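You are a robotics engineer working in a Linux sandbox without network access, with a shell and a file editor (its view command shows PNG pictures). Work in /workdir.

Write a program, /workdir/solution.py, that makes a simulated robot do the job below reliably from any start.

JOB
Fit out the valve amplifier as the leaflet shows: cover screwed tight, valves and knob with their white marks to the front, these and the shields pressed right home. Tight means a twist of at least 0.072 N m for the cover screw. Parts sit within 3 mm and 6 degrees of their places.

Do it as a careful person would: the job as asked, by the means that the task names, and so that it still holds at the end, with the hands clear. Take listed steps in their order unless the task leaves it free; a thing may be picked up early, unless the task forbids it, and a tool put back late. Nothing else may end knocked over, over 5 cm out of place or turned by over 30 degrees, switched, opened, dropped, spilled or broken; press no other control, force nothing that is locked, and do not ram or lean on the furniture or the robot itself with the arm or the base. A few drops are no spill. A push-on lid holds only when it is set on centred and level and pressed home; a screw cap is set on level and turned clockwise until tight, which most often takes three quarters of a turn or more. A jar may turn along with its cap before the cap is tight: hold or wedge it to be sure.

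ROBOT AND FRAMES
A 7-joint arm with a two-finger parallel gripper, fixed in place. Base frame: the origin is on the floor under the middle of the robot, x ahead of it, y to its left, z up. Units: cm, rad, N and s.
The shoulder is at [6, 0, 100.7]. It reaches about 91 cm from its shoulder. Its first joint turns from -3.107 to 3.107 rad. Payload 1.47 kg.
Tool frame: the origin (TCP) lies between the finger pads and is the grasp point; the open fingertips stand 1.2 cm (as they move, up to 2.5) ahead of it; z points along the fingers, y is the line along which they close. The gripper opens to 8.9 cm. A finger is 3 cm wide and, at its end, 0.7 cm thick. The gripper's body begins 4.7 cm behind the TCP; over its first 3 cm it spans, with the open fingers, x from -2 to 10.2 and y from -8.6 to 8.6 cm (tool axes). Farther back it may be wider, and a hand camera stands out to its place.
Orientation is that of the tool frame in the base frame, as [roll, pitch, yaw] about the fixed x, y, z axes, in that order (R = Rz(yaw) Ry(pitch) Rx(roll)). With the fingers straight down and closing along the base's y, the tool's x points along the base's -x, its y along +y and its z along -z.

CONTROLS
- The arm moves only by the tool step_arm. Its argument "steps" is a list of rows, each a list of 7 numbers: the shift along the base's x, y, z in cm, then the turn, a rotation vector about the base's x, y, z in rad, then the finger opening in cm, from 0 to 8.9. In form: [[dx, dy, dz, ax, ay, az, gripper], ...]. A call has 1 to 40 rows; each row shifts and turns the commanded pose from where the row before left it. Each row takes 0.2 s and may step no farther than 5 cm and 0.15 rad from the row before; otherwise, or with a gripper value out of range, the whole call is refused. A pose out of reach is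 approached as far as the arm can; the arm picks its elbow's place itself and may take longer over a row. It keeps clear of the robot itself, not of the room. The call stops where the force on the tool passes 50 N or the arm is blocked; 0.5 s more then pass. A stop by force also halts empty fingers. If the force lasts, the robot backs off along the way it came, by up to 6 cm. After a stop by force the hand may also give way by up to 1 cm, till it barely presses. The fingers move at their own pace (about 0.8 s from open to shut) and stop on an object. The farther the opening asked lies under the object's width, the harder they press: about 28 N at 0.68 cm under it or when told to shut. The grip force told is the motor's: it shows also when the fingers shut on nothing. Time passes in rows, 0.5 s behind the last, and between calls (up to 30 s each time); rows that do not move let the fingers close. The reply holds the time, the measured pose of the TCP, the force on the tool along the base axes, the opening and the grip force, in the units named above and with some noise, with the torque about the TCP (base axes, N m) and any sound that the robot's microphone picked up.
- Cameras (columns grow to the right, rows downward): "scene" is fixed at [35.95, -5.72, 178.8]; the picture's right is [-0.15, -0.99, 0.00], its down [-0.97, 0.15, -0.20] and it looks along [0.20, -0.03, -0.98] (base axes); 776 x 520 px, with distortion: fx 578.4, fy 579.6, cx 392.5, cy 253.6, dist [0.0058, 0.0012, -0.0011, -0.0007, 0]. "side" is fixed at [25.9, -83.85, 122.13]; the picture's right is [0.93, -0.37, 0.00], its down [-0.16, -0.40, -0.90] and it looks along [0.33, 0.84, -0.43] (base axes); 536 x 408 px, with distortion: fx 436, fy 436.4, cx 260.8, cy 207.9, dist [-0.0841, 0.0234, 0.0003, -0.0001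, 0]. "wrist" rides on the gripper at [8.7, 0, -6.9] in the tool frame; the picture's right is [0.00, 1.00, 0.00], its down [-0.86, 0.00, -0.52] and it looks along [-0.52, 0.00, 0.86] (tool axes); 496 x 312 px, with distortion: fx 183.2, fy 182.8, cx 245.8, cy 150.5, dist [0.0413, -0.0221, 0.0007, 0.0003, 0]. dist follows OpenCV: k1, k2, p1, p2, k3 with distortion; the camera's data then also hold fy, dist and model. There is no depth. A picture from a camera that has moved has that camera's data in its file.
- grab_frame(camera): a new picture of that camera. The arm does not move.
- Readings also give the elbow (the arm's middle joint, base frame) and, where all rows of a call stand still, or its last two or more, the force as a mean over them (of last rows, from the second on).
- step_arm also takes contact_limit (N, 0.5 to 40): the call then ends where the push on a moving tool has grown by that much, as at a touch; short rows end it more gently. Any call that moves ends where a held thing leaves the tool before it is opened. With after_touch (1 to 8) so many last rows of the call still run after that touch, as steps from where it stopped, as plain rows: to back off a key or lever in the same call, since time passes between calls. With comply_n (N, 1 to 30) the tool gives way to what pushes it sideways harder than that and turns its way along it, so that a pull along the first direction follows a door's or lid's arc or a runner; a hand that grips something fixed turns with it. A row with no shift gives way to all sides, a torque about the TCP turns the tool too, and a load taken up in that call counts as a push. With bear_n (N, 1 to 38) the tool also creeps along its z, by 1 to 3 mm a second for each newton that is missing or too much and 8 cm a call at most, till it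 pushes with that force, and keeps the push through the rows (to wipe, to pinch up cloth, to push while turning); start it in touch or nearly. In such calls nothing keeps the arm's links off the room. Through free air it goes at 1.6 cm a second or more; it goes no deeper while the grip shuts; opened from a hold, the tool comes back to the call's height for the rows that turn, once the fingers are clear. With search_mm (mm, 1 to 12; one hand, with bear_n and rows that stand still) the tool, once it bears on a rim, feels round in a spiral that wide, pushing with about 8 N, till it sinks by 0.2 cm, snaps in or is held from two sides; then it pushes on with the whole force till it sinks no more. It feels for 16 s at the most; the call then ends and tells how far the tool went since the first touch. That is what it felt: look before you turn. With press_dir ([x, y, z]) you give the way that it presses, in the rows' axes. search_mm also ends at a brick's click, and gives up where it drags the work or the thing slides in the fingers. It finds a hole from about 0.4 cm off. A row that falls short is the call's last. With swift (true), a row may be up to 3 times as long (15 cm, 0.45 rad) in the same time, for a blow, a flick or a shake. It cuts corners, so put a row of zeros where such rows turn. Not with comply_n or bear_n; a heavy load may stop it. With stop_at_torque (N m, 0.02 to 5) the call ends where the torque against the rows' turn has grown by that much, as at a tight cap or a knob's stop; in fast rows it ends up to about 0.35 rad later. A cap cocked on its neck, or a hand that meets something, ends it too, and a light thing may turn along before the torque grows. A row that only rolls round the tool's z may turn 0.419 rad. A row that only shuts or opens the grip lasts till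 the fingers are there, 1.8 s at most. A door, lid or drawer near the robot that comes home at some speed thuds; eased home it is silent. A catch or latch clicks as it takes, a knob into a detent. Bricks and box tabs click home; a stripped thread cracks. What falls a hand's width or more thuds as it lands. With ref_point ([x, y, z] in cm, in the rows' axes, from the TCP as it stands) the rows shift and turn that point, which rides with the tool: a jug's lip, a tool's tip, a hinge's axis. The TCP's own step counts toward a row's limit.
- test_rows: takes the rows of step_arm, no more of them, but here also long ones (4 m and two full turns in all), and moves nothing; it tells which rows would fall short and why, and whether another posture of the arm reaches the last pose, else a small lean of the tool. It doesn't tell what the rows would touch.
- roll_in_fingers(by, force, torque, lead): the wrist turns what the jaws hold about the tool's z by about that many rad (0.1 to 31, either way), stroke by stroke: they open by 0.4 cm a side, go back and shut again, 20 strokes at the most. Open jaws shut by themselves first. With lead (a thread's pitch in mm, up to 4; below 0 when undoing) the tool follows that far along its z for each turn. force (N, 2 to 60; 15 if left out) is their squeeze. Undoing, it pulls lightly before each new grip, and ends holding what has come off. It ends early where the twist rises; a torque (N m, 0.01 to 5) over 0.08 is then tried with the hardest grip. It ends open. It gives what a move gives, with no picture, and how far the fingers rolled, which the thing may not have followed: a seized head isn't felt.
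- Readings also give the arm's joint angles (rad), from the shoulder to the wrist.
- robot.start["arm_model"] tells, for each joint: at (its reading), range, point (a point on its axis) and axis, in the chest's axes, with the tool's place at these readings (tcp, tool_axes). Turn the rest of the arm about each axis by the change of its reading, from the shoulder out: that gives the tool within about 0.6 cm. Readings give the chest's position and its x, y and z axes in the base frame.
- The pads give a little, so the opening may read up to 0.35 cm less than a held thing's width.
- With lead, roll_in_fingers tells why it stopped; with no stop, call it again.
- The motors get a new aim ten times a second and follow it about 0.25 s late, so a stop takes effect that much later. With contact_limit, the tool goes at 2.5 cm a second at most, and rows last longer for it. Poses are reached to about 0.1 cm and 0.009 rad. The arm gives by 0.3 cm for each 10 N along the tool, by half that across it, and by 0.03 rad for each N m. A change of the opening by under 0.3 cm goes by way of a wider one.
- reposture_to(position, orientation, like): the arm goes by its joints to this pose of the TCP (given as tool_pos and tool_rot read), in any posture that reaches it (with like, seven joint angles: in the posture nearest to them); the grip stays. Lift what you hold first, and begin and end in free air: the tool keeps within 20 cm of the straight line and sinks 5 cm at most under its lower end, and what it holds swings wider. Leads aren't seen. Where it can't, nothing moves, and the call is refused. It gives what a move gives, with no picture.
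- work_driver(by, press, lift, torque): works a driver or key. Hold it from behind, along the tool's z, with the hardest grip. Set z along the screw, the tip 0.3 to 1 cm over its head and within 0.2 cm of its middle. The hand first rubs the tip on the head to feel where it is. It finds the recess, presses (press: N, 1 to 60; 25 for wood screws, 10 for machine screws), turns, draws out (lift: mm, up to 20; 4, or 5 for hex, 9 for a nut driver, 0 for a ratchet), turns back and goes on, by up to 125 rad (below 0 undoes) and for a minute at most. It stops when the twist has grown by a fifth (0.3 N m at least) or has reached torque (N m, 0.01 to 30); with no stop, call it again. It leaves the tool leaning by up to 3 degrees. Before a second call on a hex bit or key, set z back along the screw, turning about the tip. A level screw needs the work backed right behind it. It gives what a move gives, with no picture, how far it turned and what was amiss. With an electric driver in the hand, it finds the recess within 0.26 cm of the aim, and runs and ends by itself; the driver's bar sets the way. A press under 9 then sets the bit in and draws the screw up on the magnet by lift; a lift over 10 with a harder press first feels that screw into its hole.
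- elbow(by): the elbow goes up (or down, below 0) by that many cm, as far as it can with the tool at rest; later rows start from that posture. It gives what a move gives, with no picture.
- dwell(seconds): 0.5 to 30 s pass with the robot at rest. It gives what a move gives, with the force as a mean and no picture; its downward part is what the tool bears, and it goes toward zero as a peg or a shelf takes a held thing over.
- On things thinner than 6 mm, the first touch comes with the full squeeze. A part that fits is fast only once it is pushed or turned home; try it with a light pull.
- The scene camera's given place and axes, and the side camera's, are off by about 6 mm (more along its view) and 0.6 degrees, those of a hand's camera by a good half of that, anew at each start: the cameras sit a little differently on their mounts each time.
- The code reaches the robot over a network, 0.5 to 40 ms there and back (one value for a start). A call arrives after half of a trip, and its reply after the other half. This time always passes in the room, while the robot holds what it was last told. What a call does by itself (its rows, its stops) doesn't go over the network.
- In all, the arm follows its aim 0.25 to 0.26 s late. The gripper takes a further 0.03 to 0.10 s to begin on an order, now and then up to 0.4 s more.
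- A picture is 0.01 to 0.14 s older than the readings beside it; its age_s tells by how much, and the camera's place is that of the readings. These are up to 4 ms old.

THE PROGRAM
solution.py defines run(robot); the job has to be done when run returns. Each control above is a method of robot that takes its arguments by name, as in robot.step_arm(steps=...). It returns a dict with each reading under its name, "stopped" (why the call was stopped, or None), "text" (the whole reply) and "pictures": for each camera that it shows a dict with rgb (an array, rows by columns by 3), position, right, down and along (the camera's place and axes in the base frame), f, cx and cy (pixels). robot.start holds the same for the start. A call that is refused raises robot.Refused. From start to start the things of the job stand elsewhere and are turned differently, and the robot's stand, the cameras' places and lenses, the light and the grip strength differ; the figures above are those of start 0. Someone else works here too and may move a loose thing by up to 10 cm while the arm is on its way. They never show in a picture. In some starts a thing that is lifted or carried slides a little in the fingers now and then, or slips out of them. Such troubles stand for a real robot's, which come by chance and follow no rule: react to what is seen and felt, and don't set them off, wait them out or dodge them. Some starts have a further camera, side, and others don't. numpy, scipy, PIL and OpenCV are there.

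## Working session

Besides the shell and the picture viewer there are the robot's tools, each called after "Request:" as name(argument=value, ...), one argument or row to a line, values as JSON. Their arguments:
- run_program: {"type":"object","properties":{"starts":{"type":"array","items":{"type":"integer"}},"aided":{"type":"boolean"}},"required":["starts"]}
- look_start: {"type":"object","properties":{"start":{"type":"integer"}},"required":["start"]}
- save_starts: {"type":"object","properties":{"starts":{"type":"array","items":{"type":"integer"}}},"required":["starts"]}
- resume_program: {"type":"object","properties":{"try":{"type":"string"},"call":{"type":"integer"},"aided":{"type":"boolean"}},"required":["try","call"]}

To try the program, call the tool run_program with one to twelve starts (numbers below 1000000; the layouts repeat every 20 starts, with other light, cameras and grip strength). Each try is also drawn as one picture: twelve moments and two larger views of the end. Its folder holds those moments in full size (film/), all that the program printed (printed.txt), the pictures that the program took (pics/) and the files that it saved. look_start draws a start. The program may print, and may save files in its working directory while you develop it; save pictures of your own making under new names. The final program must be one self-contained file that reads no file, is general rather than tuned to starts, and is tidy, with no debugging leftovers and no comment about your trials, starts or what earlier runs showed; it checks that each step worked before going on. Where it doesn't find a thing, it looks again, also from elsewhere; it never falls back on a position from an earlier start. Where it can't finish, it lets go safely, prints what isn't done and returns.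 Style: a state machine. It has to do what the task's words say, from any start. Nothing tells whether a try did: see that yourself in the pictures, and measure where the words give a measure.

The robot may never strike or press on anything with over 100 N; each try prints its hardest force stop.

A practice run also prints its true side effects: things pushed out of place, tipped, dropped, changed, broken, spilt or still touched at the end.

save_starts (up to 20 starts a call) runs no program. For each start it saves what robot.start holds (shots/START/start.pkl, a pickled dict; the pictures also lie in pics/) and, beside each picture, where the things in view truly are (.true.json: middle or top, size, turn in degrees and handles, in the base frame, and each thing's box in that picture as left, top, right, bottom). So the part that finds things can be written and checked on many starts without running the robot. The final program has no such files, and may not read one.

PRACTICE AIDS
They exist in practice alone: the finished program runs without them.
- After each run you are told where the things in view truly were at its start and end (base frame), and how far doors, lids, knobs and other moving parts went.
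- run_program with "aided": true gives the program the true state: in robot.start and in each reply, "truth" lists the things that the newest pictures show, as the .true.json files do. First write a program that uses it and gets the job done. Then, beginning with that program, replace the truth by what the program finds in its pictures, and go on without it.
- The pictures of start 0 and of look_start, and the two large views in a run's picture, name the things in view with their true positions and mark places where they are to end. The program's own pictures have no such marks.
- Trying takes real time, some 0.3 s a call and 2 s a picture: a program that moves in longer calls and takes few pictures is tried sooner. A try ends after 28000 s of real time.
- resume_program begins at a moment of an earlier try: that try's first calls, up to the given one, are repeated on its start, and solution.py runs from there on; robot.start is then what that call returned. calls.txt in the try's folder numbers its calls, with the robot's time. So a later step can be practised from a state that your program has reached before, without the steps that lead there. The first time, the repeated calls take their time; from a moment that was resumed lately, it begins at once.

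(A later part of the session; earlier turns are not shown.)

```bash
cd /workdir; cat src/e_arm.py
```

```text
# ------------------------------------------------------------------------------------------------ arm and eyes

CHASSIS_FIT = 0.62      # with most of its landmarks hidden, the chassis fits nearly this well in wrong places
BODY_EDGE = 0.69        # slope of the hand camera's line of sight past the gripper's body


class Arm:
    """The robot's controls in terms of hand poses."""

    def __init__(self, robot):
        self.robot, self.opening = robot, min(robot.start['finger_gap'], 8.9)
        self.snapped = False        # whether the part in work has been heard to snap home
        self.note(robot.start)

    def note(self, reply):
        self.reply, self.gap, self.joints = reply, reply['finger_gap'], np.array(reply['joint angles'])
        self.position = np.array(reply['tool_pos'], float)
        self.axes = Rotation.from_euler('xyz', reply['tool_rot']).as_matrix()
        heard = reply.get('text', '').partition('heard')[2].partition('\n')[0]
        if 'snap' in heard or 'pop' in heard:
            self.snapped = heard.rfind('snap') > heard.rfind('pop')

    @property
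    def pose(self):
        return np.r_[self.position, math.atan2(self.axes[0, 1], -self.axes[1, 1]), math.atan2(self.axes[2, 0], -self.axes[2, 2])]

    @property
    def load(self):
        """The force that pushes the hand up."""
        return self.reply.get('mean force', self.reply['force'])[2]

    def at(self, point):
        """Where a point of the tool frame is."""
        return self.position + self.axes @ point

    def step(self, rows, **options):
        """Run rows of shifts and turns; tells whether they all ran."""
        for first in range(0, len(rows), 40):
            steps = [[*map(float, row), float(self.opening)] for row in rows[first:first + 40]]
            self.note(self.robot.step_arm(steps=steps, **options))
            if self.reply['stopped'] or 'out of reach' in self.reply['text']:
                return False
        return True

    def nudge(self, shift, turn=(0.0, 0.0, 0.0)):
        """Shift the hand a little, and rest while the force is read."""
        self.step([np.r_[shift, turn], np.zeros(6), np.zeros(6)])

    def give_way(self, shift, point=None):
        """Nudge the hand, and let it yield to a push from the side; and to a torque about a point of the tool frame."""
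        force, turn = np.array(self.reply.get('mean force', self.reply['force'])), np.zeros(3)
        if point is not None:
            lever = self.axes @ point
            turn = np.clip(0.05 * (self.reply['moment'] - np.cross(lever / 100, force)), -0.012, 0.012)
            shift = shift - np.cross(turn, lever)
        self.nudge(shift + np.clip(0.02 * force, -0.08, 0.08) * [1, 1, 0], turn)

    def rows_through(self, poses):
        turns = Rotation.from_matrix([self.axes, *tool_axes(poses[:, 3], poses[:, 4])])
        return np.c_[np.diff(np.vstack([self.position, poses[:, :3]]), axis=0), (turns[1:] * turns[:-1].inv()).as_rotvec()]

    def follow(self, poses):
        """Go through the poses of a planned path and come to rest."""
        if not self.step(np.r_[self.rows_through(poses), np.zeros((1, 6))]):
            raise Trouble(f"the arm was stopped on its way: {self.reply['stopped'] or 'out of reach'}")

    def line(self, pose, pace=0.5, touch=None):
        """Go straight to a pose, by pace for each row; tells whether it got there without a touch."""
        whole = self.rows_through(pose[None])[0]
        count = math.ceil(max(np.linalg.norm(whole[:3]) / pace, np.linalg.norm(whole[3:]) / 0.06, 1))
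        return self.step([whole / count] * count, **({'contact_limit': touch} if touch else {}))

    def align(self, pose, point, tolerance=0.05):
        """Nudge the hand until a point of the tool frame lies where it would at this pose.

        The joints move in small jumps, so the tolerance is eased from try to try."""
        axes = tool_axes(*pose[3:])
        for attempt in range(12):
            miss = pose[:3] + axes @ point - self.at(point)
            turn = Rotation.from_matrix(axes @ self.axes.T).as_rotvec()
            turn *= np.linalg.norm(turn) > 0.007 + 0.001 * attempt
            if np.linalg.norm(miss * [1, 1, 0.4]) < tolerance + 0.004 * attempt and not turn.any():
                return
            row = (0.6 if attempt else 0.9) * np.r_[miss - np.cross(turn, self.axes @ point), turn]
            self.step([row / max(np.linalg.norm(row[:3]), np.linalg.norm(row[3:]) / 0.06, 1.0)])

    def fingers(self, opening):
        self.opening = float(np.clip(opening, 0.0, 8.9))
        self.step(np.zeros((1, 6)))

    def bear(self, force, rows=8, slide=(0.0, 0.0)):
        """Press straight down with a force, sliding sideways at first."""
        steps = np.zeros((rows, 6))
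        steps[:3, :2] = np.divide(slide, 3)
        self.step(steps, bear_n=force, press_dir=DOWN.tolist())

    def feel_round(self):
        """Bear on a rim and spiral until what is held sinks in."""
        self.step(np.zeros((4, 6)), bear_n=5.0, search_mm=5.0, press_dir=DOWN.tolist())

    def run_screwdriver(self):
        """Press on the screwdriver, which then runs, for some seconds; tells whether the twist has reached its mark.

        The hand creeps round with the bit, as the stop by torque needs a turn to measure against."""
        self.step([[0, 0, 0, 0, 0, -0.004]] * 25, bear_n=8.0, press_dir=DOWN.tolist(), stop_at_torque=SCREW_TWIST)
        return 'torque grew' in (self.reply['stopped'] or '') or abs(self.reply['moment'][2]) > 1.5 * SCREW_TWIST

    def reposture(self, joints):
        """Take the posture nearest to these joint angles, with the tool where it is."""
        self.note(self.robot.reposture_to(position=self.position.tolist(), like=joints.tolist(),
                                          orientation=Rotation.from_matrix(self.axes).as_euler('xyz').tolist()))


class Eyes:
    """Takes pictures and finds the things of the job in them."""

    def __init__(self, robot, arm, world):
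        self.robot, self.arm, self.world = robot, arm, world
        self.mount = np.zeros(6)
        self.corrections = {}       # for each fixed camera, its true place and axes

    def hand(self):
        spheres = hand_spheres(self.arm.gap)
        picture = Picture(self.robot.grab_frame(camera='wrist')['pictures']['wrist'], self.arm.at(CAMERA_IN_TOOL), self.mount)
        self.mask(picture, spheres[spheres[:, 2] > -6.0])
        picture.free[round(picture.centre[1] + BODY_EDGE * picture.focal[1]):] = 0
        return picture

    def mask(self, picture, spheres):
        """Leave out of a picture what these spheres of the tool frame hide."""
        picture.mask_out(self.arm.position + spheres[:, :3] @ self.arm.axes.T, spheres[:, 3] + 0.25)

    def fixed(self, camera):
        links = [np.array(self.arm.reply['elbow']), self.arm.at([0.0, 0.0, -30.0]), self.arm.position]
        centres = np.concatenate([np.linspace(a, b, 10) for a, b in zip(links, links[1:])])
        data = self.robot.grab_frame(camera=camera)['pictures'][camera]
        picture = Picture(data, data['position'])
        picture.mask_out(centres, np.full(len(centres), 6.0))
        if camera in self.corrections:
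            picture.place, picture.axes = self.corrections[camera]
        return picture

    def correct(self, camera, picture):
        """Shift a fixed camera so that it shows the chassis where the hand's camera has measured it."""
        true = self.world.chassis
        seen = find_chassis(picture, true.foot, 5.0)
        if seen is not None:
            freedoms = np.r_[level_freedoms(0.3, 0.02), [np.r_[3.0 * unit(true.foot - picture.place), 0, 0, 0]]]
            foot, axes, _ = fit_outline(picture, 'chassis', seen.foot, rot_z(seen.yaw), freedoms)
            turn = rot_z(true.yaw) @ axes.T
            self.corrections[camera] = picture.place, picture.axes = true.foot + turn @ (picture.place - foot), turn @ picture.axes

    def fit_chassis(self, picture, guess):
        """The chassis by those of its landmarks that its parts do not hide."""
        prisms = np.array([thing.prism() for thing in [guess, *(self.world.at_home(place, guess) for place in self.world.fitted)]])
        return fit_thing(picture, guess, 0.8, 0.07, lambda points: is_hidden(points, picture.place, prisms))

    def refind_chassis(self, picture):
        """The chassis near where it was, or None."""
        former = self.world.chassis
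        guesses = [former] + [guess for guess in search(picture, 'chassis', former.foot, 14.0, 4)
                              if abs(wrap(guess.yaw - former.yaw)) < 1.0]
        best = max((self.fit_chassis(picture, guess) for guess in guesses), key=lambda thing: thing.score)
        return best if best.score > CHASSIS_FIT else None

    def take_stock(self, picture, centre, half, kinds=('stand', 'other stand', 'rack', 'cover', 'shield', 'block', 'knob')):
        """Find the loose things round centre and bring the world up to date; returns what was found.

        A thing that is not where one was known must show better than one that is."""
        world, centre, fresh = self.world, np.r_[centre[:2], self.world.bench], []
        for kind in filter(world.wanted, kinds):
            found, known = [], world.of_kind(kind)
            upright = kind in TOOL_COLOURS and (kind, 0) not in world.emptied
            for guess in search_stand(picture, kind, centre, half) if upright else search(picture, kind, centre, half, 5):
                if guess.score > 0.25 and world.is_free(guess, fresh):
                    former = min(known, key=lambda other: math.dist(other.foot, guess.foot), default=None)
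                    moved = math.inf if former is None else math.dist(former.foot, guess.foot)
                    thing = self.verify(picture, guess, former)
                    if thing.score > (0.5 if moved < 3.0 else 0.56 if world.lacks(kind) else 0.62 if moved < 13.0 else 1.0):
                        found.append(thing)
            found = distinct(found)[:world.wanted(kind)]
            world.merge(kind, found, picture)
            fresh += found
        return fresh

    def verify(self, picture, guess, former):
        """Fit a match by its edges, and check it by what only the real thing has."""
        thing = fit_thing(picture, guess, 0.8, 0.1 * (KINDS[guess.kind].half[0] > 0))
        if thing.kind == 'rack':
            valves = [fit_thing(picture, valve, 0.3).score for valve in self.world.contents(thing)]
            thing.score = 0.5 * thing.score + 0.5 * np.mean([score for score in valves if score] or [thing.score])
        elif thing.kind == 'shield':
            thing.score = 0.5 * (thing.score + guess.score)
        elif thing.kind == 'knob':
            mark, clarity = find_mark(picture, 'knob', thing.foot, np.eye(3))
            thing.yaw, thing.score = mark, thing.score * (clarity > 0.25)
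        elif thing.kind in HOLES and former is not None and abs(wrap(thing.yaw - former.yaw)) > math.pi / 2:
            thing.yaw = wrap(thing.yaw + math.pi)
        return thing

    def part(self, picture, thing, shift):
        """Measure a part where it stands, and tell whether its mark shows; None if it is not there."""
        found = fit_thing(picture, thing, shift, {'cover': 0.1, 'tool': 0.3}.get(thing.kind, 0.0))
        if found.score < (0.36 if thing.kind == 'shield' else 0.5):     # a shield mirrors the bench
            return None, False
        mark = self.mark(picture, thing.kind, found.foot, np.eye(3))
        if mark is not None:
            found.yaw = mark
        return found, mark is not None or thing.kind not in MARKED

    @staticmethod
    def mark(picture, kind, foot, axes):
        """Direction of a part's white mark in these axes; None if it has none or it does not show."""
        if kind not in MARKED:
            return None
        mark, clarity = find_mark(picture, kind, foot, axes)
        if clarity < (0.055 if kind == 'driver' else 0.25):
            return None
        return mark + (find_line(picture, foot, axes @ rot_z(mark), 0.3)[0] if kind == 'knob' else 0.0)

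    def held(self, picture, hold):
        """How the part sits in the fingers as the picture has it; None if it does not show."""
        arm, kind, turn = self.arm, hold.kind, 0.0
        foot, axes, across = arm.at(hold.foot), arm.axes @ hold.axes(), arm.axes[:, 1]
        along = np.cross(across, axes[:, 2])
        if kind == 'screw':
            return None
        if kind == 'tool':
            foot, axes, score = fit_screwdriver(picture, foot, axes @ rot_z(-hold.spin))
            score -= 0.3
        elif kind == 'knob':
            # Only its line shows against the dark fingers; a shift of that is taken as a slide along the knob's axis.
            turn, apparent, score = find_line(picture, foot, axes, 0.9)
            sight = foot + axes[:, 2] * KINDS['knob'].height - picture.place
            foot = foot - axes[:, 2] * ((apparent - foot) @ along) * (sight @ axes[:, 2]) / (sight @ along)
            score -= 0.4
        else:
            freedoms = np.array([np.r_[0.6 * along, 0, 0, 0], np.r_[0.8 * axes[:, 2], 0, 0, 0],
                                 0.1 * np.r_[np.cross(across, foot - arm.position), across]])
            # The cover's slots also match when they are a few off; the tall parts may have slid far down.
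            starts = np.outer(np.arange(-3, 4), along) if kind == 'cover' else np.outer((0.0, -1.3, -2.6), axes[:, 2])
            fits = [fit_outline(picture, kind, foot + start, axes, freedoms) for start in starts]
            foot, axes, score = max(fits, key=lambda fit: fit[2] - 0.01 * math.dist(fit[0], foot))
            if kind in VALVES:
                centred = fit_outline(picture, kind, foot, axes, np.c_[[0.2 * across, 0.15 * along], np.zeros((2, 3))])[0]
                turn = self.mark(picture, kind, centred, axes) or 0.0
        upright = arm.axes.T @ axes[:, 2]
        seen = Hold(kind, arm.axes.T @ (foot - arm.position), math.atan2(upright[0], -upright[2]), hold.spin + turn)
        return seen if score > 0.4 else None
```

```bash
cd /workdir; sed -n 1,300p src/f_job.py
```

```text
# ---------------------------------------------------------------------------------------------------- the job

# Spots that the hand's camera searches: how far beyond the chassis and how far to its left.
SWEEP_SPOTS = ((10, 28), (10, -28), (-6, 30), (-6, -30), (22, -8), (22, 12), (10, 48), (10, -48))
KNOB_TOLERANCE = math.radians(3.5)


class Odds:
    """How likely a hole is at each level offset from its site. Tries that miss it narrow that down."""
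    SPOTS = np.stack(np.meshgrid(*[np.arange(-55, 56) * 0.02] * 2), -1)

    def __init__(self, yaw, spread, catch, middle=(0.0, 0.0)):
        """The spread is along the pads and across them; a try that is within catch of the hole finds it."""
        self.catch = catch
        self.odds = (4.0 + (((self.SPOTS - middle) @ rot_z(yaw)[:2, :2] / spread) ** 2).sum(2)) ** -3

    def best(self):
        return self.SPOTS.reshape(-1, 2)[np.argmax(cv2.GaussianBlur(self.odds, (0, 0), 0.5 * self.catch / 0.02))]

    def missed(self, spot, by=0.0, by_less_than=math.inf):
        away = np.linalg.norm(self.SPOTS - spot, axis=2)
        self.odds[(away < max(by, self.catch)) | (away > by_less_than)] *= 0.15


class State(Enum):
    SURVEY = auto()
    CALIBRATE = auto()
    SWEEP = auto()
    NEXT = auto()
    LOCATE = auto()
    APPROACH = auto()
    GRASP = auto()
    CARRY = auto()
    SET_DOWN = auto()
    FEEL_IN = auto()
    DRIVE = auto()
    PRESS_IN = auto()
    RELEASE = auto()
    PRESS_TOP = auto()
    CHECK = auto()
    TURN_KNOB = auto()
    PUT_BACK = auto()
    RECOVER = auto()
    GIVE_UP = auto()
    FINISH = auto()
    DONE = auto()


class Job:
    """The state machine. Each state is a method that does its step, checks it and names the next state."""
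    TRIES = 8

    def __init__(self, robot):
        self.robot, self.world, self.arm = robot, World(), Arm(robot)
        self.kin = Kinematics(robot.start)
        self.planner, self.eyes = Planner(self.kin, self.world), Eyes(robot, self.arm, self.world)
        self.steps, self.undone = list(STEPS), []
        self.surveys, self.troubles, self.calibrated = 0, 0, False
        self.scene = None       # the newest picture of the fixed camera
        self.picture = None     # the newest picture of the part over its place
        self.part = None        # the part in work, as it last stood
        self.astray = False     # whether it stands badly at its place and is to be taken again
        self.hold = None        # how it is to sit, or sits, in the fingers
        self.holding = False
        self.bias = None        # a hold as the camera showed it, and as it was
        self.yaw = 0.0          # the part's yaw at its place

    @property
    def action(self):
        return self.steps[0][0]

    @property
    def place(self):
        return self.steps[0][1]

    @property
    def site(self):
        return self.part.foot if self.action == 'put back' else self.world.site(self.place)

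    def run(self, state=State.SURVEY):
        while state is not State.DONE:
            self.planner.whim = 0.7 * self.troubles
            try:
                state = getattr(self, state.name.lower())()
            except (Trouble, self.robot.Refused) as trouble:
                print(f'{state.name.lower()}: {trouble}')
                self.troubles += 1
                last_resort = {State.GIVE_UP: State.FINISH, State.FINISH: State.DONE}
                state = last_resort.get(state, State.RECOVER if self.troubles < self.TRIES else State.GIVE_UP)
        if self.undone:
            print('Not done: ' + ', '.join(f'{action} the {place.name}' for action, place in self.undone))
        else:
            print('The amplifier is fitted out.')

    # ------------------------------------------------------------------------------------------------ moves

    def go(self, pose):
        """Go to a pose by a path that keeps clear."""
        spheres = hand_spheres(max(self.arm.gap, self.arm.opening))
        if self.holding:
            spheres = np.r_[spheres, self.hold.spheres()]
        path = self.planner.route(self.arm.pose, self.arm.joints[6], pose, spheres, self.hold.kind if self.holding else None)
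        if path is None:
            raise Trouble('there is no clear way')
        self.arm.follow(path)
        if self.holding:
            self.check_grip()

    def go_to_see(self, spot, height, side=None, slant=0.4):
        """Bring the hand's camera over a spot; tells whether that could be done."""
        try:
            self.go(self.planner.view(spot, self.arm.pose, height, side, slant))
        except Trouble:
            return False
        return True

    def rise_to(self, z):
        """Go straight up till the TCP is at least that high."""
        self.arm.line(shifted(self.arm.pose, UP * max(z - self.arm.position[2], 0.3)), pace=1.5)

    def park(self):
        """Draw the arm back to where it hides least of the work from the fixed camera."""
        data, here = self.robot.start['pictures']['scene'], self.kin.polar(self.arm.pose, self.arm.joints[6])
        eye, along = np.array(data['position']), np.array(data['along'])
        middle = eye + along * (BENCH_Z - eye[2]) / along[2] if self.world.chassis is None else self.world.chassis.foot
        azimuth = self.kin.azimuth(middle)
        sights = unit(middle + np.outer(np.arange(-40, 41, 10), rot_z(azimuth)[:, 1]) - eye)

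        def in_the_way(polar):
            wrist = self.kin.from_polar(polar)[:3] + UP * 25.0
            return np.maximum(16.0 - np.linalg.norm(np.cross(wrist - eye, sights), axis=1), 0).sum() + abs(polar[0] - here[0])

        parks = sorted((np.array([azimuth + side, 30.0, BENCH_Z + 31.0, np.clip(here[3], -1.7, 1.7), 0.0])
                        for side in (-0.9, 0.0, 0.9)), key=in_the_way)
        park = parks[self.surveys % len(parks)]
        if self.calibrated:
            self.go(self.kin.from_polar(park))
        else:
            self.arm.follow(self.planner.between([here, park]))
        self.raise_elbow()

    def raise_elbow(self):
        """In free air, bring an elbow that has drifted aside back to where the planner takes it to be."""
        joints = self.kin.solve(self.arm.pose[None])[0][0]
        if 0.15 < np.abs(joints - self.arm.joints)[3:].max() < 1.5 and abs(joints[6]) < MAX_ROLL + 0.2:
            self.arm.reposture(joints)

    def check_grip(self):
        if abs(self.arm.gap - KINDS[self.hold.kind].width + 0.1) > 0.35:
            self.holding = False
            raise Trouble(f'the {self.hold.kind} is not in the fingers')

    def foot_height(self):
        """Height of the held part's foot over its site."""
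        return self.arm.at(self.hold.foot)[2] - self.site[2]

    def foot_offset(self):
        """How far the held part's foot is off its site, along x and y."""
        return (self.arm.at(self.hold.foot) - self.site)[:2]

    def over(self, height, offset=(0.0, 0.0), twist=0.0):
        """The hand pose that has the held part's foot that high over its site."""
        return self.hold.pose(self.site + np.r_[offset, height], self.yaw + twist)

    def poise(self, offset):
        """Bring the held part down its site's axis, to just over where it meets; tells whether it touched nothing."""
        arm, place = self.arm, self.place
        high = place.clear > place.meet + 0.5 and self.foot_height() > place.clear - 1.0
        if self.foot_height() < place.meet + 0.2:
            arm.line(shifted(arm.pose, UP * (place.meet + 0.4 - self.foot_height())), pace=0.3, touch=12.0)
        for gate in [place.clear + 0.5] * bool(high) + [place.meet + 0.4]:
            if not arm.line(self.over(gate, offset), pace=0.4, touch=3.0):
                return False
            arm.align(self.over(gate, offset), self.hold.foot, 0.06)
        return True

    def lower(self, offset=(0.0, 0.0)):
        """Lower the held part until it touches."""
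        if self.poise(offset):
            self.arm.line(self.over(self.place.home - 0.6, offset), pace=0.12, touch=3.0)

    def push(self, offset, limits):
        """Press in small steps until the part snaps home or resists, then ease off. The limits hold outside and inside.

        Till it touches, the part is kept on its aim; from then on the hand goes where the seat leads it."""
        arm, place, touched = self.arm, self.place, False
        for _ in range(60):
            depth = place.meet - self.foot_height()
            if arm.snapped or self.foot_height() < place.home - 0.5 or arm.load > np.interp(depth, (0.1, 0.5), limits):
                break
            touched = touched or arm.load > 1.5 or depth > 0.3
            down = DOWN * (0.12 if arm.load < 4.0 else 0.08)
            if touched:
                arm.give_way(down, self.hold.foot if self.holding else None)
            else:
                arm.nudge(down + 0.6 * np.r_[offset - self.foot_offset(), 0.0])
        arm.nudge(UP * GIVE * max(arm.load - 1.0, 0.0))

    def run_down(self, weight):
        """Load the screwdriver and let it run while it sinks; tells whether the screw has got tight."""
        arm, spot, stalls, sunk = self.arm, self.foot_offset(), 0, math.inf
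        for _ in range(8):
            if arm.load - weight < 4.5:
                arm.nudge(np.r_[0.7 * (spot - self.foot_offset()), -0.08])      # under load the arm creeps sideways
        while sunk > 0.08 or stalls == 1:
            before = self.foot_height()
            stalls = stalls + 1 if arm.run_screwdriver() else 0
            self.check_grip()
            sunk = before - self.foot_height()
            if stalls > 1 or (stalls and self.foot_height() < self.place.home + 0.15):
                return True
        return False

    def look_holding(self):
        """Measure how the part sits in the fingers; returns the picture, less what the part hides."""
        picture = self.eyes.hand()
        seen = self.eyes.held(picture, self.hold)
        if seen is not None:
            seen = seen.moved(*self.bias)
            if seen.kind != 'tool' or math.dist(seen.foot, self.hold.foot) > 0.25:      # its far tip is measured roughly
                self.hold = seen
        self.eyes.mask(picture, self.hold.spheres())
        return picture

    def follow_chassis(self, seen, doubt):
        """Take over a new measure of the chassis if it differs by more than its doubt; tells whether it did."""
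        place = self.place
        moved = math.dist(seen.point(place.u, place.v, DECK), self.world.site(place)) > doubt
        if moved or abs(wrap(seen.yaw - self.world.chassis.yaw)) > 0.1 * doubt:
            self.world.chassis = seen
        return seen is self.world.chassis

    def step_done(self):
        self.steps.pop(0)
        self.troubles = 0
        return State.NEXT

    def take_again(self, part, reason):
        """The part stands badly at its place, and counts as a loose one again."""
        self.world.fitted.remove(self.place)
        self.world.loose.append(part)
        self.part, self.astray = part, True
        raise Trouble(reason)

    # ----------------------------------------------------------------------------------------------- states

    def survey(self):
        """Find the chassis and the loose things with the fixed camera."""
        self.park()
        self.surveys += 1
        self.scene = self.eyes.fixed('scene')
        if self.calibrated:
            chassis = self.eyes.refind_chassis(self.scene)
            if chassis is not None:
                self.follow_chassis(chassis, 1.0)
        else:
            chassis = find_chassis(self.scene, self.scene.on_level(self.scene.centre, self.world.bench), 55.0)
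            if chassis is None:
                raise Trouble('the chassis is not in sight')
            self.world.chassis = chassis
        self.eyes.take_stock(self.scene, self.world.chassis.foot, 55.0)
        return State.SWEEP if self.calibrated else State.CALIBRATE

    def calibrate(self):
        """Measure the chassis and the hand camera's mount from three views, then correct the fixed camera."""
        sign, pictures = math.copysign(1.0, -self.arm.joints[6]), []
        for yaw, tilt in ((1.7 * sign, -0.1), (0.0, 0.35), (-1.7 * sign, 0.2)):
            target = self.world.chassis.point(-1.5, 0.0, DECK)
            self.go(self.planner.view(target, self.arm.pose, 21.0, yaws=[yaw], tilts=[tilt]))
            pictures.append(self.eyes.hand())
        chassis = find_chassis(pictures[1], self.world.chassis.foot, 14.0)
        if chassis is None:
            raise Trouble('the chassis is not where it was seen')
        self.eyes.mount, self.world.chassis, miss = calibrate(pictures, chassis, self.eyes.mount)
        if miss > 0.4:
            raise Trouble('the views of the chassis do not agree')
        self.calibrated = True
        self.eyes.correct('scene', self.scene)
        self.eyes.take_stock(self.scene, self.world.chassis.foot, 55.0)
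        return State.SWEEP

    def sweep(self):
        """Search round the chassis with the hand's camera for what is still missing."""
        world = self.world
        needed = {HOLDER.get(place.kind, place.kind) for _, place in self.steps}
        outward = rot_z(self.kin.azimuth(world.chassis.foot))
        small = [thing.foot for thing in world.loose if thing.kind in ('cover', 'shield', 'block', 'knob')]
        middle = np.mean(small or [world.chassis.foot], axis=0)
        spots = [world.chassis.foot + outward @ (*spot, 0.0) for spot in SWEEP_SPOTS]
        for spot in sorted(spots, key=lambda spot: math.dist(spot, middle)):
            if not any(map(world.lacks, needed)):
                break
            self.rise_to(world.bench + 29.0)
            if self.go_to_see(spot, 42.0):
                self.eyes.take_stock(self.eyes.hand(), spot, 24.0)
        return State.NEXT

    def next(self):
```

```bash
cd /workdir; sed -n 301,600p src/f_job.py
```

```text
        if not self.steps:
            return State.FINISH
        if self.holding:
            return State.PUT_BACK if self.action == 'put back' else State.CARRY
        if self.action == 'put back':
            self.undone.append(self.steps[0])
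            return self.step_done()
        if self.place in self.world.fitted:
            return State.CHECK
        return State.APPROACH if self.astray else State.LOCATE

    def locate(self):
        """Look at where a part of the kind should stand, from several sides if need be, and choose the part and its hold."""
        kind = self.place.kind
        height, slant = (22.0, 0.7) if kind in VALVES else (42.0, 0.4) if kind == 'tool' else (27.0, 0.4)
        self.arm.opening = 8.9
        self.raise_elbow()
        for aim in sorted(self.world.of_kind(kind), key=lambda thing: math.dist(thing.foot, self.arm.position)):
            front = aim.yaw if kind in VALVES else self.kin.azimuth(aim.foot) + math.pi
            for side in (front if kind in (*VALVES, 'tool') else None, front + 0.8, front - 0.8, front + 1.7, front - 1.7):
                if not self.go_to_see(aim.foot, height, side, slant):
                    continue
                picture = self.eyes.hand()
                fresh = self.eyes.take_stock(picture, aim.foot, 17.0)
                offers = [thing for holder in fresh for thing in [holder, *self.world.contents(holder)] if thing.kind == kind]
                if kind == 'tool' and not offers:       # from close by it may hide its stand
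                    offers = [aim]
                seen = [self.eyes.part(picture, offer, 0.9 if kind == 'tool' else 0.35) for offer in offers]
                parts = [part for part, whole in seen if whole]
                options = [(*self.planner.choose_hold(part, self.place), part) for part in parts]
                if options:
                    _, self.hold, self.part = min(options, key=lambda option: option[0])
                    if self.hold is None:
                        raise Trouble(f'the hand has no room at the {kind}')
                    return State.APPROACH
        self.world.doubt(HOLDER.get(kind, kind))
        raise Trouble(f'no {kind} is found')

    def approach(self):
        """Hover at the part and measure it from close by."""
        self.arm.opening = self.planner.opening_for(self.part.kind)
        self.go(self.planner.hover(self.hold.pose(self.part.foot, self.part.yaw), self.part))
        seen, _ = self.eyes.part(self.eyes.hand(), self.part, 0.6)
        if seen is None or math.dist(seen.foot, self.part.foot) > 0.5 or abs(wrap(seen.yaw - self.part.yaw)) > 0.3:
            raise Trouble(f'the {self.part.kind} no longer stands as it did')
        self.part = seen
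        return State.GRASP

    def grasp(self):
        """Go in, shut the fingers and draw the part out."""
        arm, part = self.arm, self.part
        grasp = self.hold.pose(part.foot, part.yaw)
        arm.line(self.planner.hover(grasp, part))
        if not arm.line(grasp, touch=4.0):
            raise Trouble(f'the hand touched something on its way to the {part.kind}')
        arm.align(grasp, np.array([0.0, 0.0, 1.5]), 0.08)
        arm.fingers(KINDS[part.kind].width - 1.0)
        self.check_grip()
        self.hold = replace(self.hold, foot=arm.axes.T @ (part.foot - arm.position) * [1, 0, 1])
        seen = self.eyes.held(self.eyes.hand(), self.hold)
        if seen is not None and abs((seen.top() - self.hold.top()) @ tool_axes(0.0, self.hold.lean)[0]) > 0.8:
            raise Trouble(f'the {part.kind} has been moved')
        # Little of the knob or the screwdriver shows in the fingers, so only changes from this view will count.
        self.bias = (seen if seen and part.kind in ('knob', 'tool') else self.hold, self.hold)
        pull_out = self.place.clear + 1.0 - self.foot_height() if self.astray else self.world.pull_out(part)
        self.holding, self.astray, arm.snapped = True, False, False
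        self.world.take(part)
        if not arm.line(shifted(grasp, UP * pull_out), pace=0.6, touch=20.0):
            raise Trouble(f'the {part.kind} does not come free')
        self.check_grip()
        return State.NEXT

    def carry(self):
        """Bring the part over its place, and look at how it sits in the fingers and where the chassis is."""
        self.yaw, _ = self.planner.choose_yaw(self.hold, self.place)
        for _ in range(3):
            self.go(self.over(self.place.clear + 2.0))
            former = self.hold
            self.picture = self.look_holding()
            chassis = self.eyes.fit_chassis(self.picture, self.world.chassis)
            moved = chassis.score > CHASSIS_FIT and self.follow_chassis(chassis, 0.45)
            if not moved and math.dist(former.foot, self.hold.foot) < 0.4 and abs(former.spin - self.hold.spin) < 0.07:
                break
        return {'cover': State.SET_DOWN, 'screw': State.FEEL_IN, 'tool': State.DRIVE}.get(self.place.kind, State.PRESS_IN)

    def set_down(self):
        """Lower the cover to the deck, and centre it on its posts from just above."""
        self.lower()
        rest = self.foot_height()
        if abs(rest) > 0.4:
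            raise Trouble('the cover does not come down on the deck')
        self.arm.align(self.over(rest + 0.1), self.hold.foot, 0.025)
        self.check_grip()
        return State.RELEASE

    def feel_in(self):
        """Peck with the screw until it is in the cover's hole, then slide it over the post until it drops in."""
        arm, place = self.arm, self.place
        cover = fit_thing(self.picture, self.world.at_home(PLACES[0]), 0.6, 0.1)
        hole = self.world.hole_offset(cover, place) * (cover.score > 0.5)       # the fingers may hide the cover
        spread = (0.16, 0.11)       # the screw leans most easily along the pads
        in_cover = Odds(arm.pose[3], spread, 0.13, hole * max(1 - 0.06 / max(np.linalg.norm(hole), 1e-6), 0))
        in_post = Odds(arm.pose[3], spread, 0.08)
        arm.line(self.over(place.clear + 0.5, in_cover.best()), touch=3.0)
        for _ in range(20):
            if self.foot_height() > POST + 0.1:
                arm.align(self.over(place.meet + 0.25, in_cover.best()), self.hold.foot, 0.05)
                arm.line(self.over(place.home - 0.2, in_cover.best()), pace=0.1, touch=2.5)
            else:
                arm.bear(2.5, rows=7, slide=in_post.best() - self.foot_offset())
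            if self.foot_height() < POST - 0.15:
                break
            (in_cover if self.foot_height() > POST + 0.1 else in_post).missed(self.foot_offset())
        if self.foot_height() > place.home + 0.15:
            arm.bear(3.0, rows=10)
        self.check_grip()
        if not -0.25 < self.foot_height() - place.home < 0.4 or np.linalg.norm(self.foot_offset()) > 0.4:
            raise Trouble(f'the {place.name} does not drop into its post')
        return State.RELEASE

    def drive(self):
        """Feel for the screw's recess with the bit, and run the screw down until the twist has reached its mark."""
        arm, place = self.arm, self.place
        arm.nudge(np.zeros(3))
        odds, weight = Odds(arm.pose[3], (0.25, 0.14), 0.17), arm.load
        for _ in range(10):
            self.lower(odds.best())
            spot, on_head = self.foot_offset(), self.foot_height() > place.home + 0.15
            tight = self.run_down(weight)
            arm.line(shifted(arm.pose, UP * (place.clear + 0.6 - self.foot_height())), pace=0.3)
            if tight:
                return self.step_done()
            odds.missed(spot, *((0.0, 0.65) if on_head else (0.4,)))
            self.look_holding()
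        raise Trouble(f'the {place.name} does not get tight')

    def press_in(self):
        """Set the part on its socket or shaft and press until it snaps home, or at least stands well in."""
        odds, yaw, keyed = Odds(self.arm.pose[3], (0.12, 0.08), 0.15), self.yaw, self.place.kind in VALVES
        for twist in (0.0, 0.09, -0.09, 0.0, 0.0, 0.0, 0.16, -0.16):
            self.yaw = yaw + twist * keyed
            spot = odds.best() if self.yaw == yaw else np.zeros(2)
            self.poise(spot)
            self.push(spot, (9.0, 16.0) if keyed else (7.0, 11.0))
            self.check_grip()
            if self.yaw == yaw:
                odds.missed(self.foot_offset())
            if not self.arm.snapped:
                self.look_holding()
            if self.arm.snapped or self.foot_height() < self.place.meet - 0.6:
                return State.RELEASE
        raise Trouble(f'the {self.place.name} does not go in')

    def let_go(self, part):
        self.arm.fingers(self.planner.opening_for(part.kind))
        self.holding = False
        self.rise_to(part.foot[2] + KINDS[part.kind].height + 5.0)

    def release(self):
        self.world.fitted.append(self.place)
        self.let_go(self.world.at_home(self.place))
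        return State.CHECK if self.arm.snapped or self.place.kind in ('cover', 'screw') else State.PRESS_TOP

    def press_top(self):
        """Press on a part that is in but not home with the shut fingertips."""
        grip, self.hold = self.hold, self.planner.choose_press(self.hold, self.place, self.yaw)
        self.arm.fingers(0.0)
        self.arm.line(self.over(self.place.meet + 0.8))
        self.lower()
        self.push(np.zeros(2), (14.0, 28.0))
        part = Thing(grip.kind, self.site + UP * self.foot_height(), self.yaw)
        self.rise_to(self.arm.position[2] + 4.0)
        self.hold = grip
        if not self.arm.snapped:
            self.take_again(part, f'the {self.place.name} does not snap home')
        return State.CHECK

    def check(self):
        """Look at the part in its place. A valve or shield that has snapped in is home, and can only face the right way."""
        place, home = self.place, self.world.at_home(self.place)
        if place.kind in VALVES or place.kind == 'shield':
            return self.step_done()
        seen, whole = self.eyes.part(self.eyes.hand(), home, 0.5)
        if not whole:
            self.go(self.planner.view(home.foot, self.arm.pose, 20.0, side=self.troubles * 2.0))
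            seen, whole = self.eyes.part(self.eyes.hand(), home, 0.5)
        if not whole:
            raise Trouble(f'the {place.name} does not show at its place')
        if place.kind == 'cover' and max(np.linalg.norm(self.world.hole_offset(seen, head)) for head in HEADS) > 0.22:
            self.take_again(replace(seen, yaw=self.yaw + wrap(seen.yaw - home.yaw)), 'the cover is off its posts')
        if place.kind == 'knob' and abs(wrap(seen.yaw - home.yaw)) > KNOB_TOLERANCE:
            self.part = replace(home, yaw=seen.yaw)
            return State.TURN_KNOB
        return self.step_done()

    def turn_knob(self):
        """Take the knob again and turn its mark to the front."""
        arm, knob = self.arm, self.part
        error = wrap(knob.yaw - self.yaw)
        arm.opening = self.planner.opening_for('knob')
        self.go(self.over(self.place.clear + 2.0))
        if arm.line(self.over(self.place.home + 0.15), touch=4.0):
            arm.align(self.over(self.place.home + 0.15), self.hold.foot, 0.06)
            arm.fingers(KINDS['knob'].width - 1.0)
            arm.line(self.over(self.place.home + 0.15, twist=-error))
        self.let_go(knob)
        self.troubles += 1
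        return State.CHECK if self.troubles < self.TRIES else State.GIVE_UP

    def put_back(self):
        """Stand the held part where it came from; if that is a holder, look first whether it has been moved."""
        arm, world, place = self.arm, self.world, self.place
        self.yaw = self.part.yaw
        if self.part.hole is not None and self.troubles % 4 < 3:
            kind, number = self.part.hole
            former, = world.of_kind(kind)
            short = self.hold.hidden_ahead(15.0) + 3.0 * (self.troubles % 4)
            self.go(self.over(15.0, -short * rot_z(self.yaw - self.hold.spin)[:2, 0]))
            found = self.eyes.take_stock(self.look_holding(), former.foot, 14.0, [kind])
            if not found:
                raise Trouble(f'the {kind} is not in sight')
            foot = found[0].point(*HOLES[kind][number][1:])
            if math.dist(foot, self.part.foot) > 0.5:
                self.part = replace(self.part, foot=foot, yaw=self.part.yaw + wrap(found[0].yaw - former.yaw))
                self.yaw = self.part.yaw
        self.go(self.over(place.clear + 1.5))
        odds = Odds(arm.pose[3], (0.4, 0.25), 0.45)
        for _ in range(5):
            self.lower(odds.best())
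            odds.missed(self.foot_offset())
            if self.part.hole is not None and self.foot_height() > 0.6:
                arm.feel_round()
            self.check_grip()
            if abs(self.foot_height()) < 0.6:
                self.let_go(self.part)
                world.restore(self.part)
                return self.step_done()
        raise Trouble(f'the {place.name} does not go back')

    def recover(self):
        """Get clear, look at the chassis or the whole bench anew, and take up the step again."""
        arm = self.arm
        if self.holding:
            self.check_grip()
            free = not arm.snapped and arm.line(shifted(arm.pose, UP * max(self.place.clear + 2.0 - self.foot_height(), 0.3)),
                                                pace=0.3, touch=20.0)
            if not free and self.action == 'fit' and np.linalg.norm(self.foot_offset()) < 0.6:
                return State.RELEASE
            self.rise_to(arm.position[2] + self.world.bench + 18.0 - arm.at(self.hold.foot)[2])
            chassis = self.eyes.refind_chassis(self.look_holding())
            if chassis is not None:
                self.follow_chassis(chassis, 0.45)
            return State.NEXT
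        arm.fingers(max(arm.opening, arm.gap + 1.4))
        if self.part is not None and math.dist(arm.position[:2], self.part.foot[:2]) < 4.0:
            arm.line(max(arm.pose, self.planner.hover(arm.pose, self.part), key=lambda pose: pose[2]))
        self.rise_to(self.world.bench + 20.0)
        return State.NEXT if self.calibrated and self.troubles % 2 else State.SURVEY

    def give_up(self):
        """Leave the rest undone. What is held goes back where it stood or, failing that, is set down where it is."""
        self.undone += [step for step in self.steps if step not in self.undone]
        if self.holding and self.action != 'put back':
            self.steps, self.troubles = [('put back', way_back(self.place.name, self.hold.kind))], 0
            return State.RECOVER
        if self.holding:
            self.arm.line(shifted(self.arm.pose, UP * (self.world.bench - 0.5 - self.arm.at(self.hold.foot)[2])), touch=3.0)
            self.arm.fingers(self.planner.opening_for(self.hold.kind))
            self.holding = False
        return State.FINISH

    def finish(self):
        """Leave the hand open and clear of the work."""
        self.rise_to(self.world.bench + 26.0)
        self.surveys = 0
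        self.park()
        return State.DONE


def run(robot):
    Job(robot).run()
```

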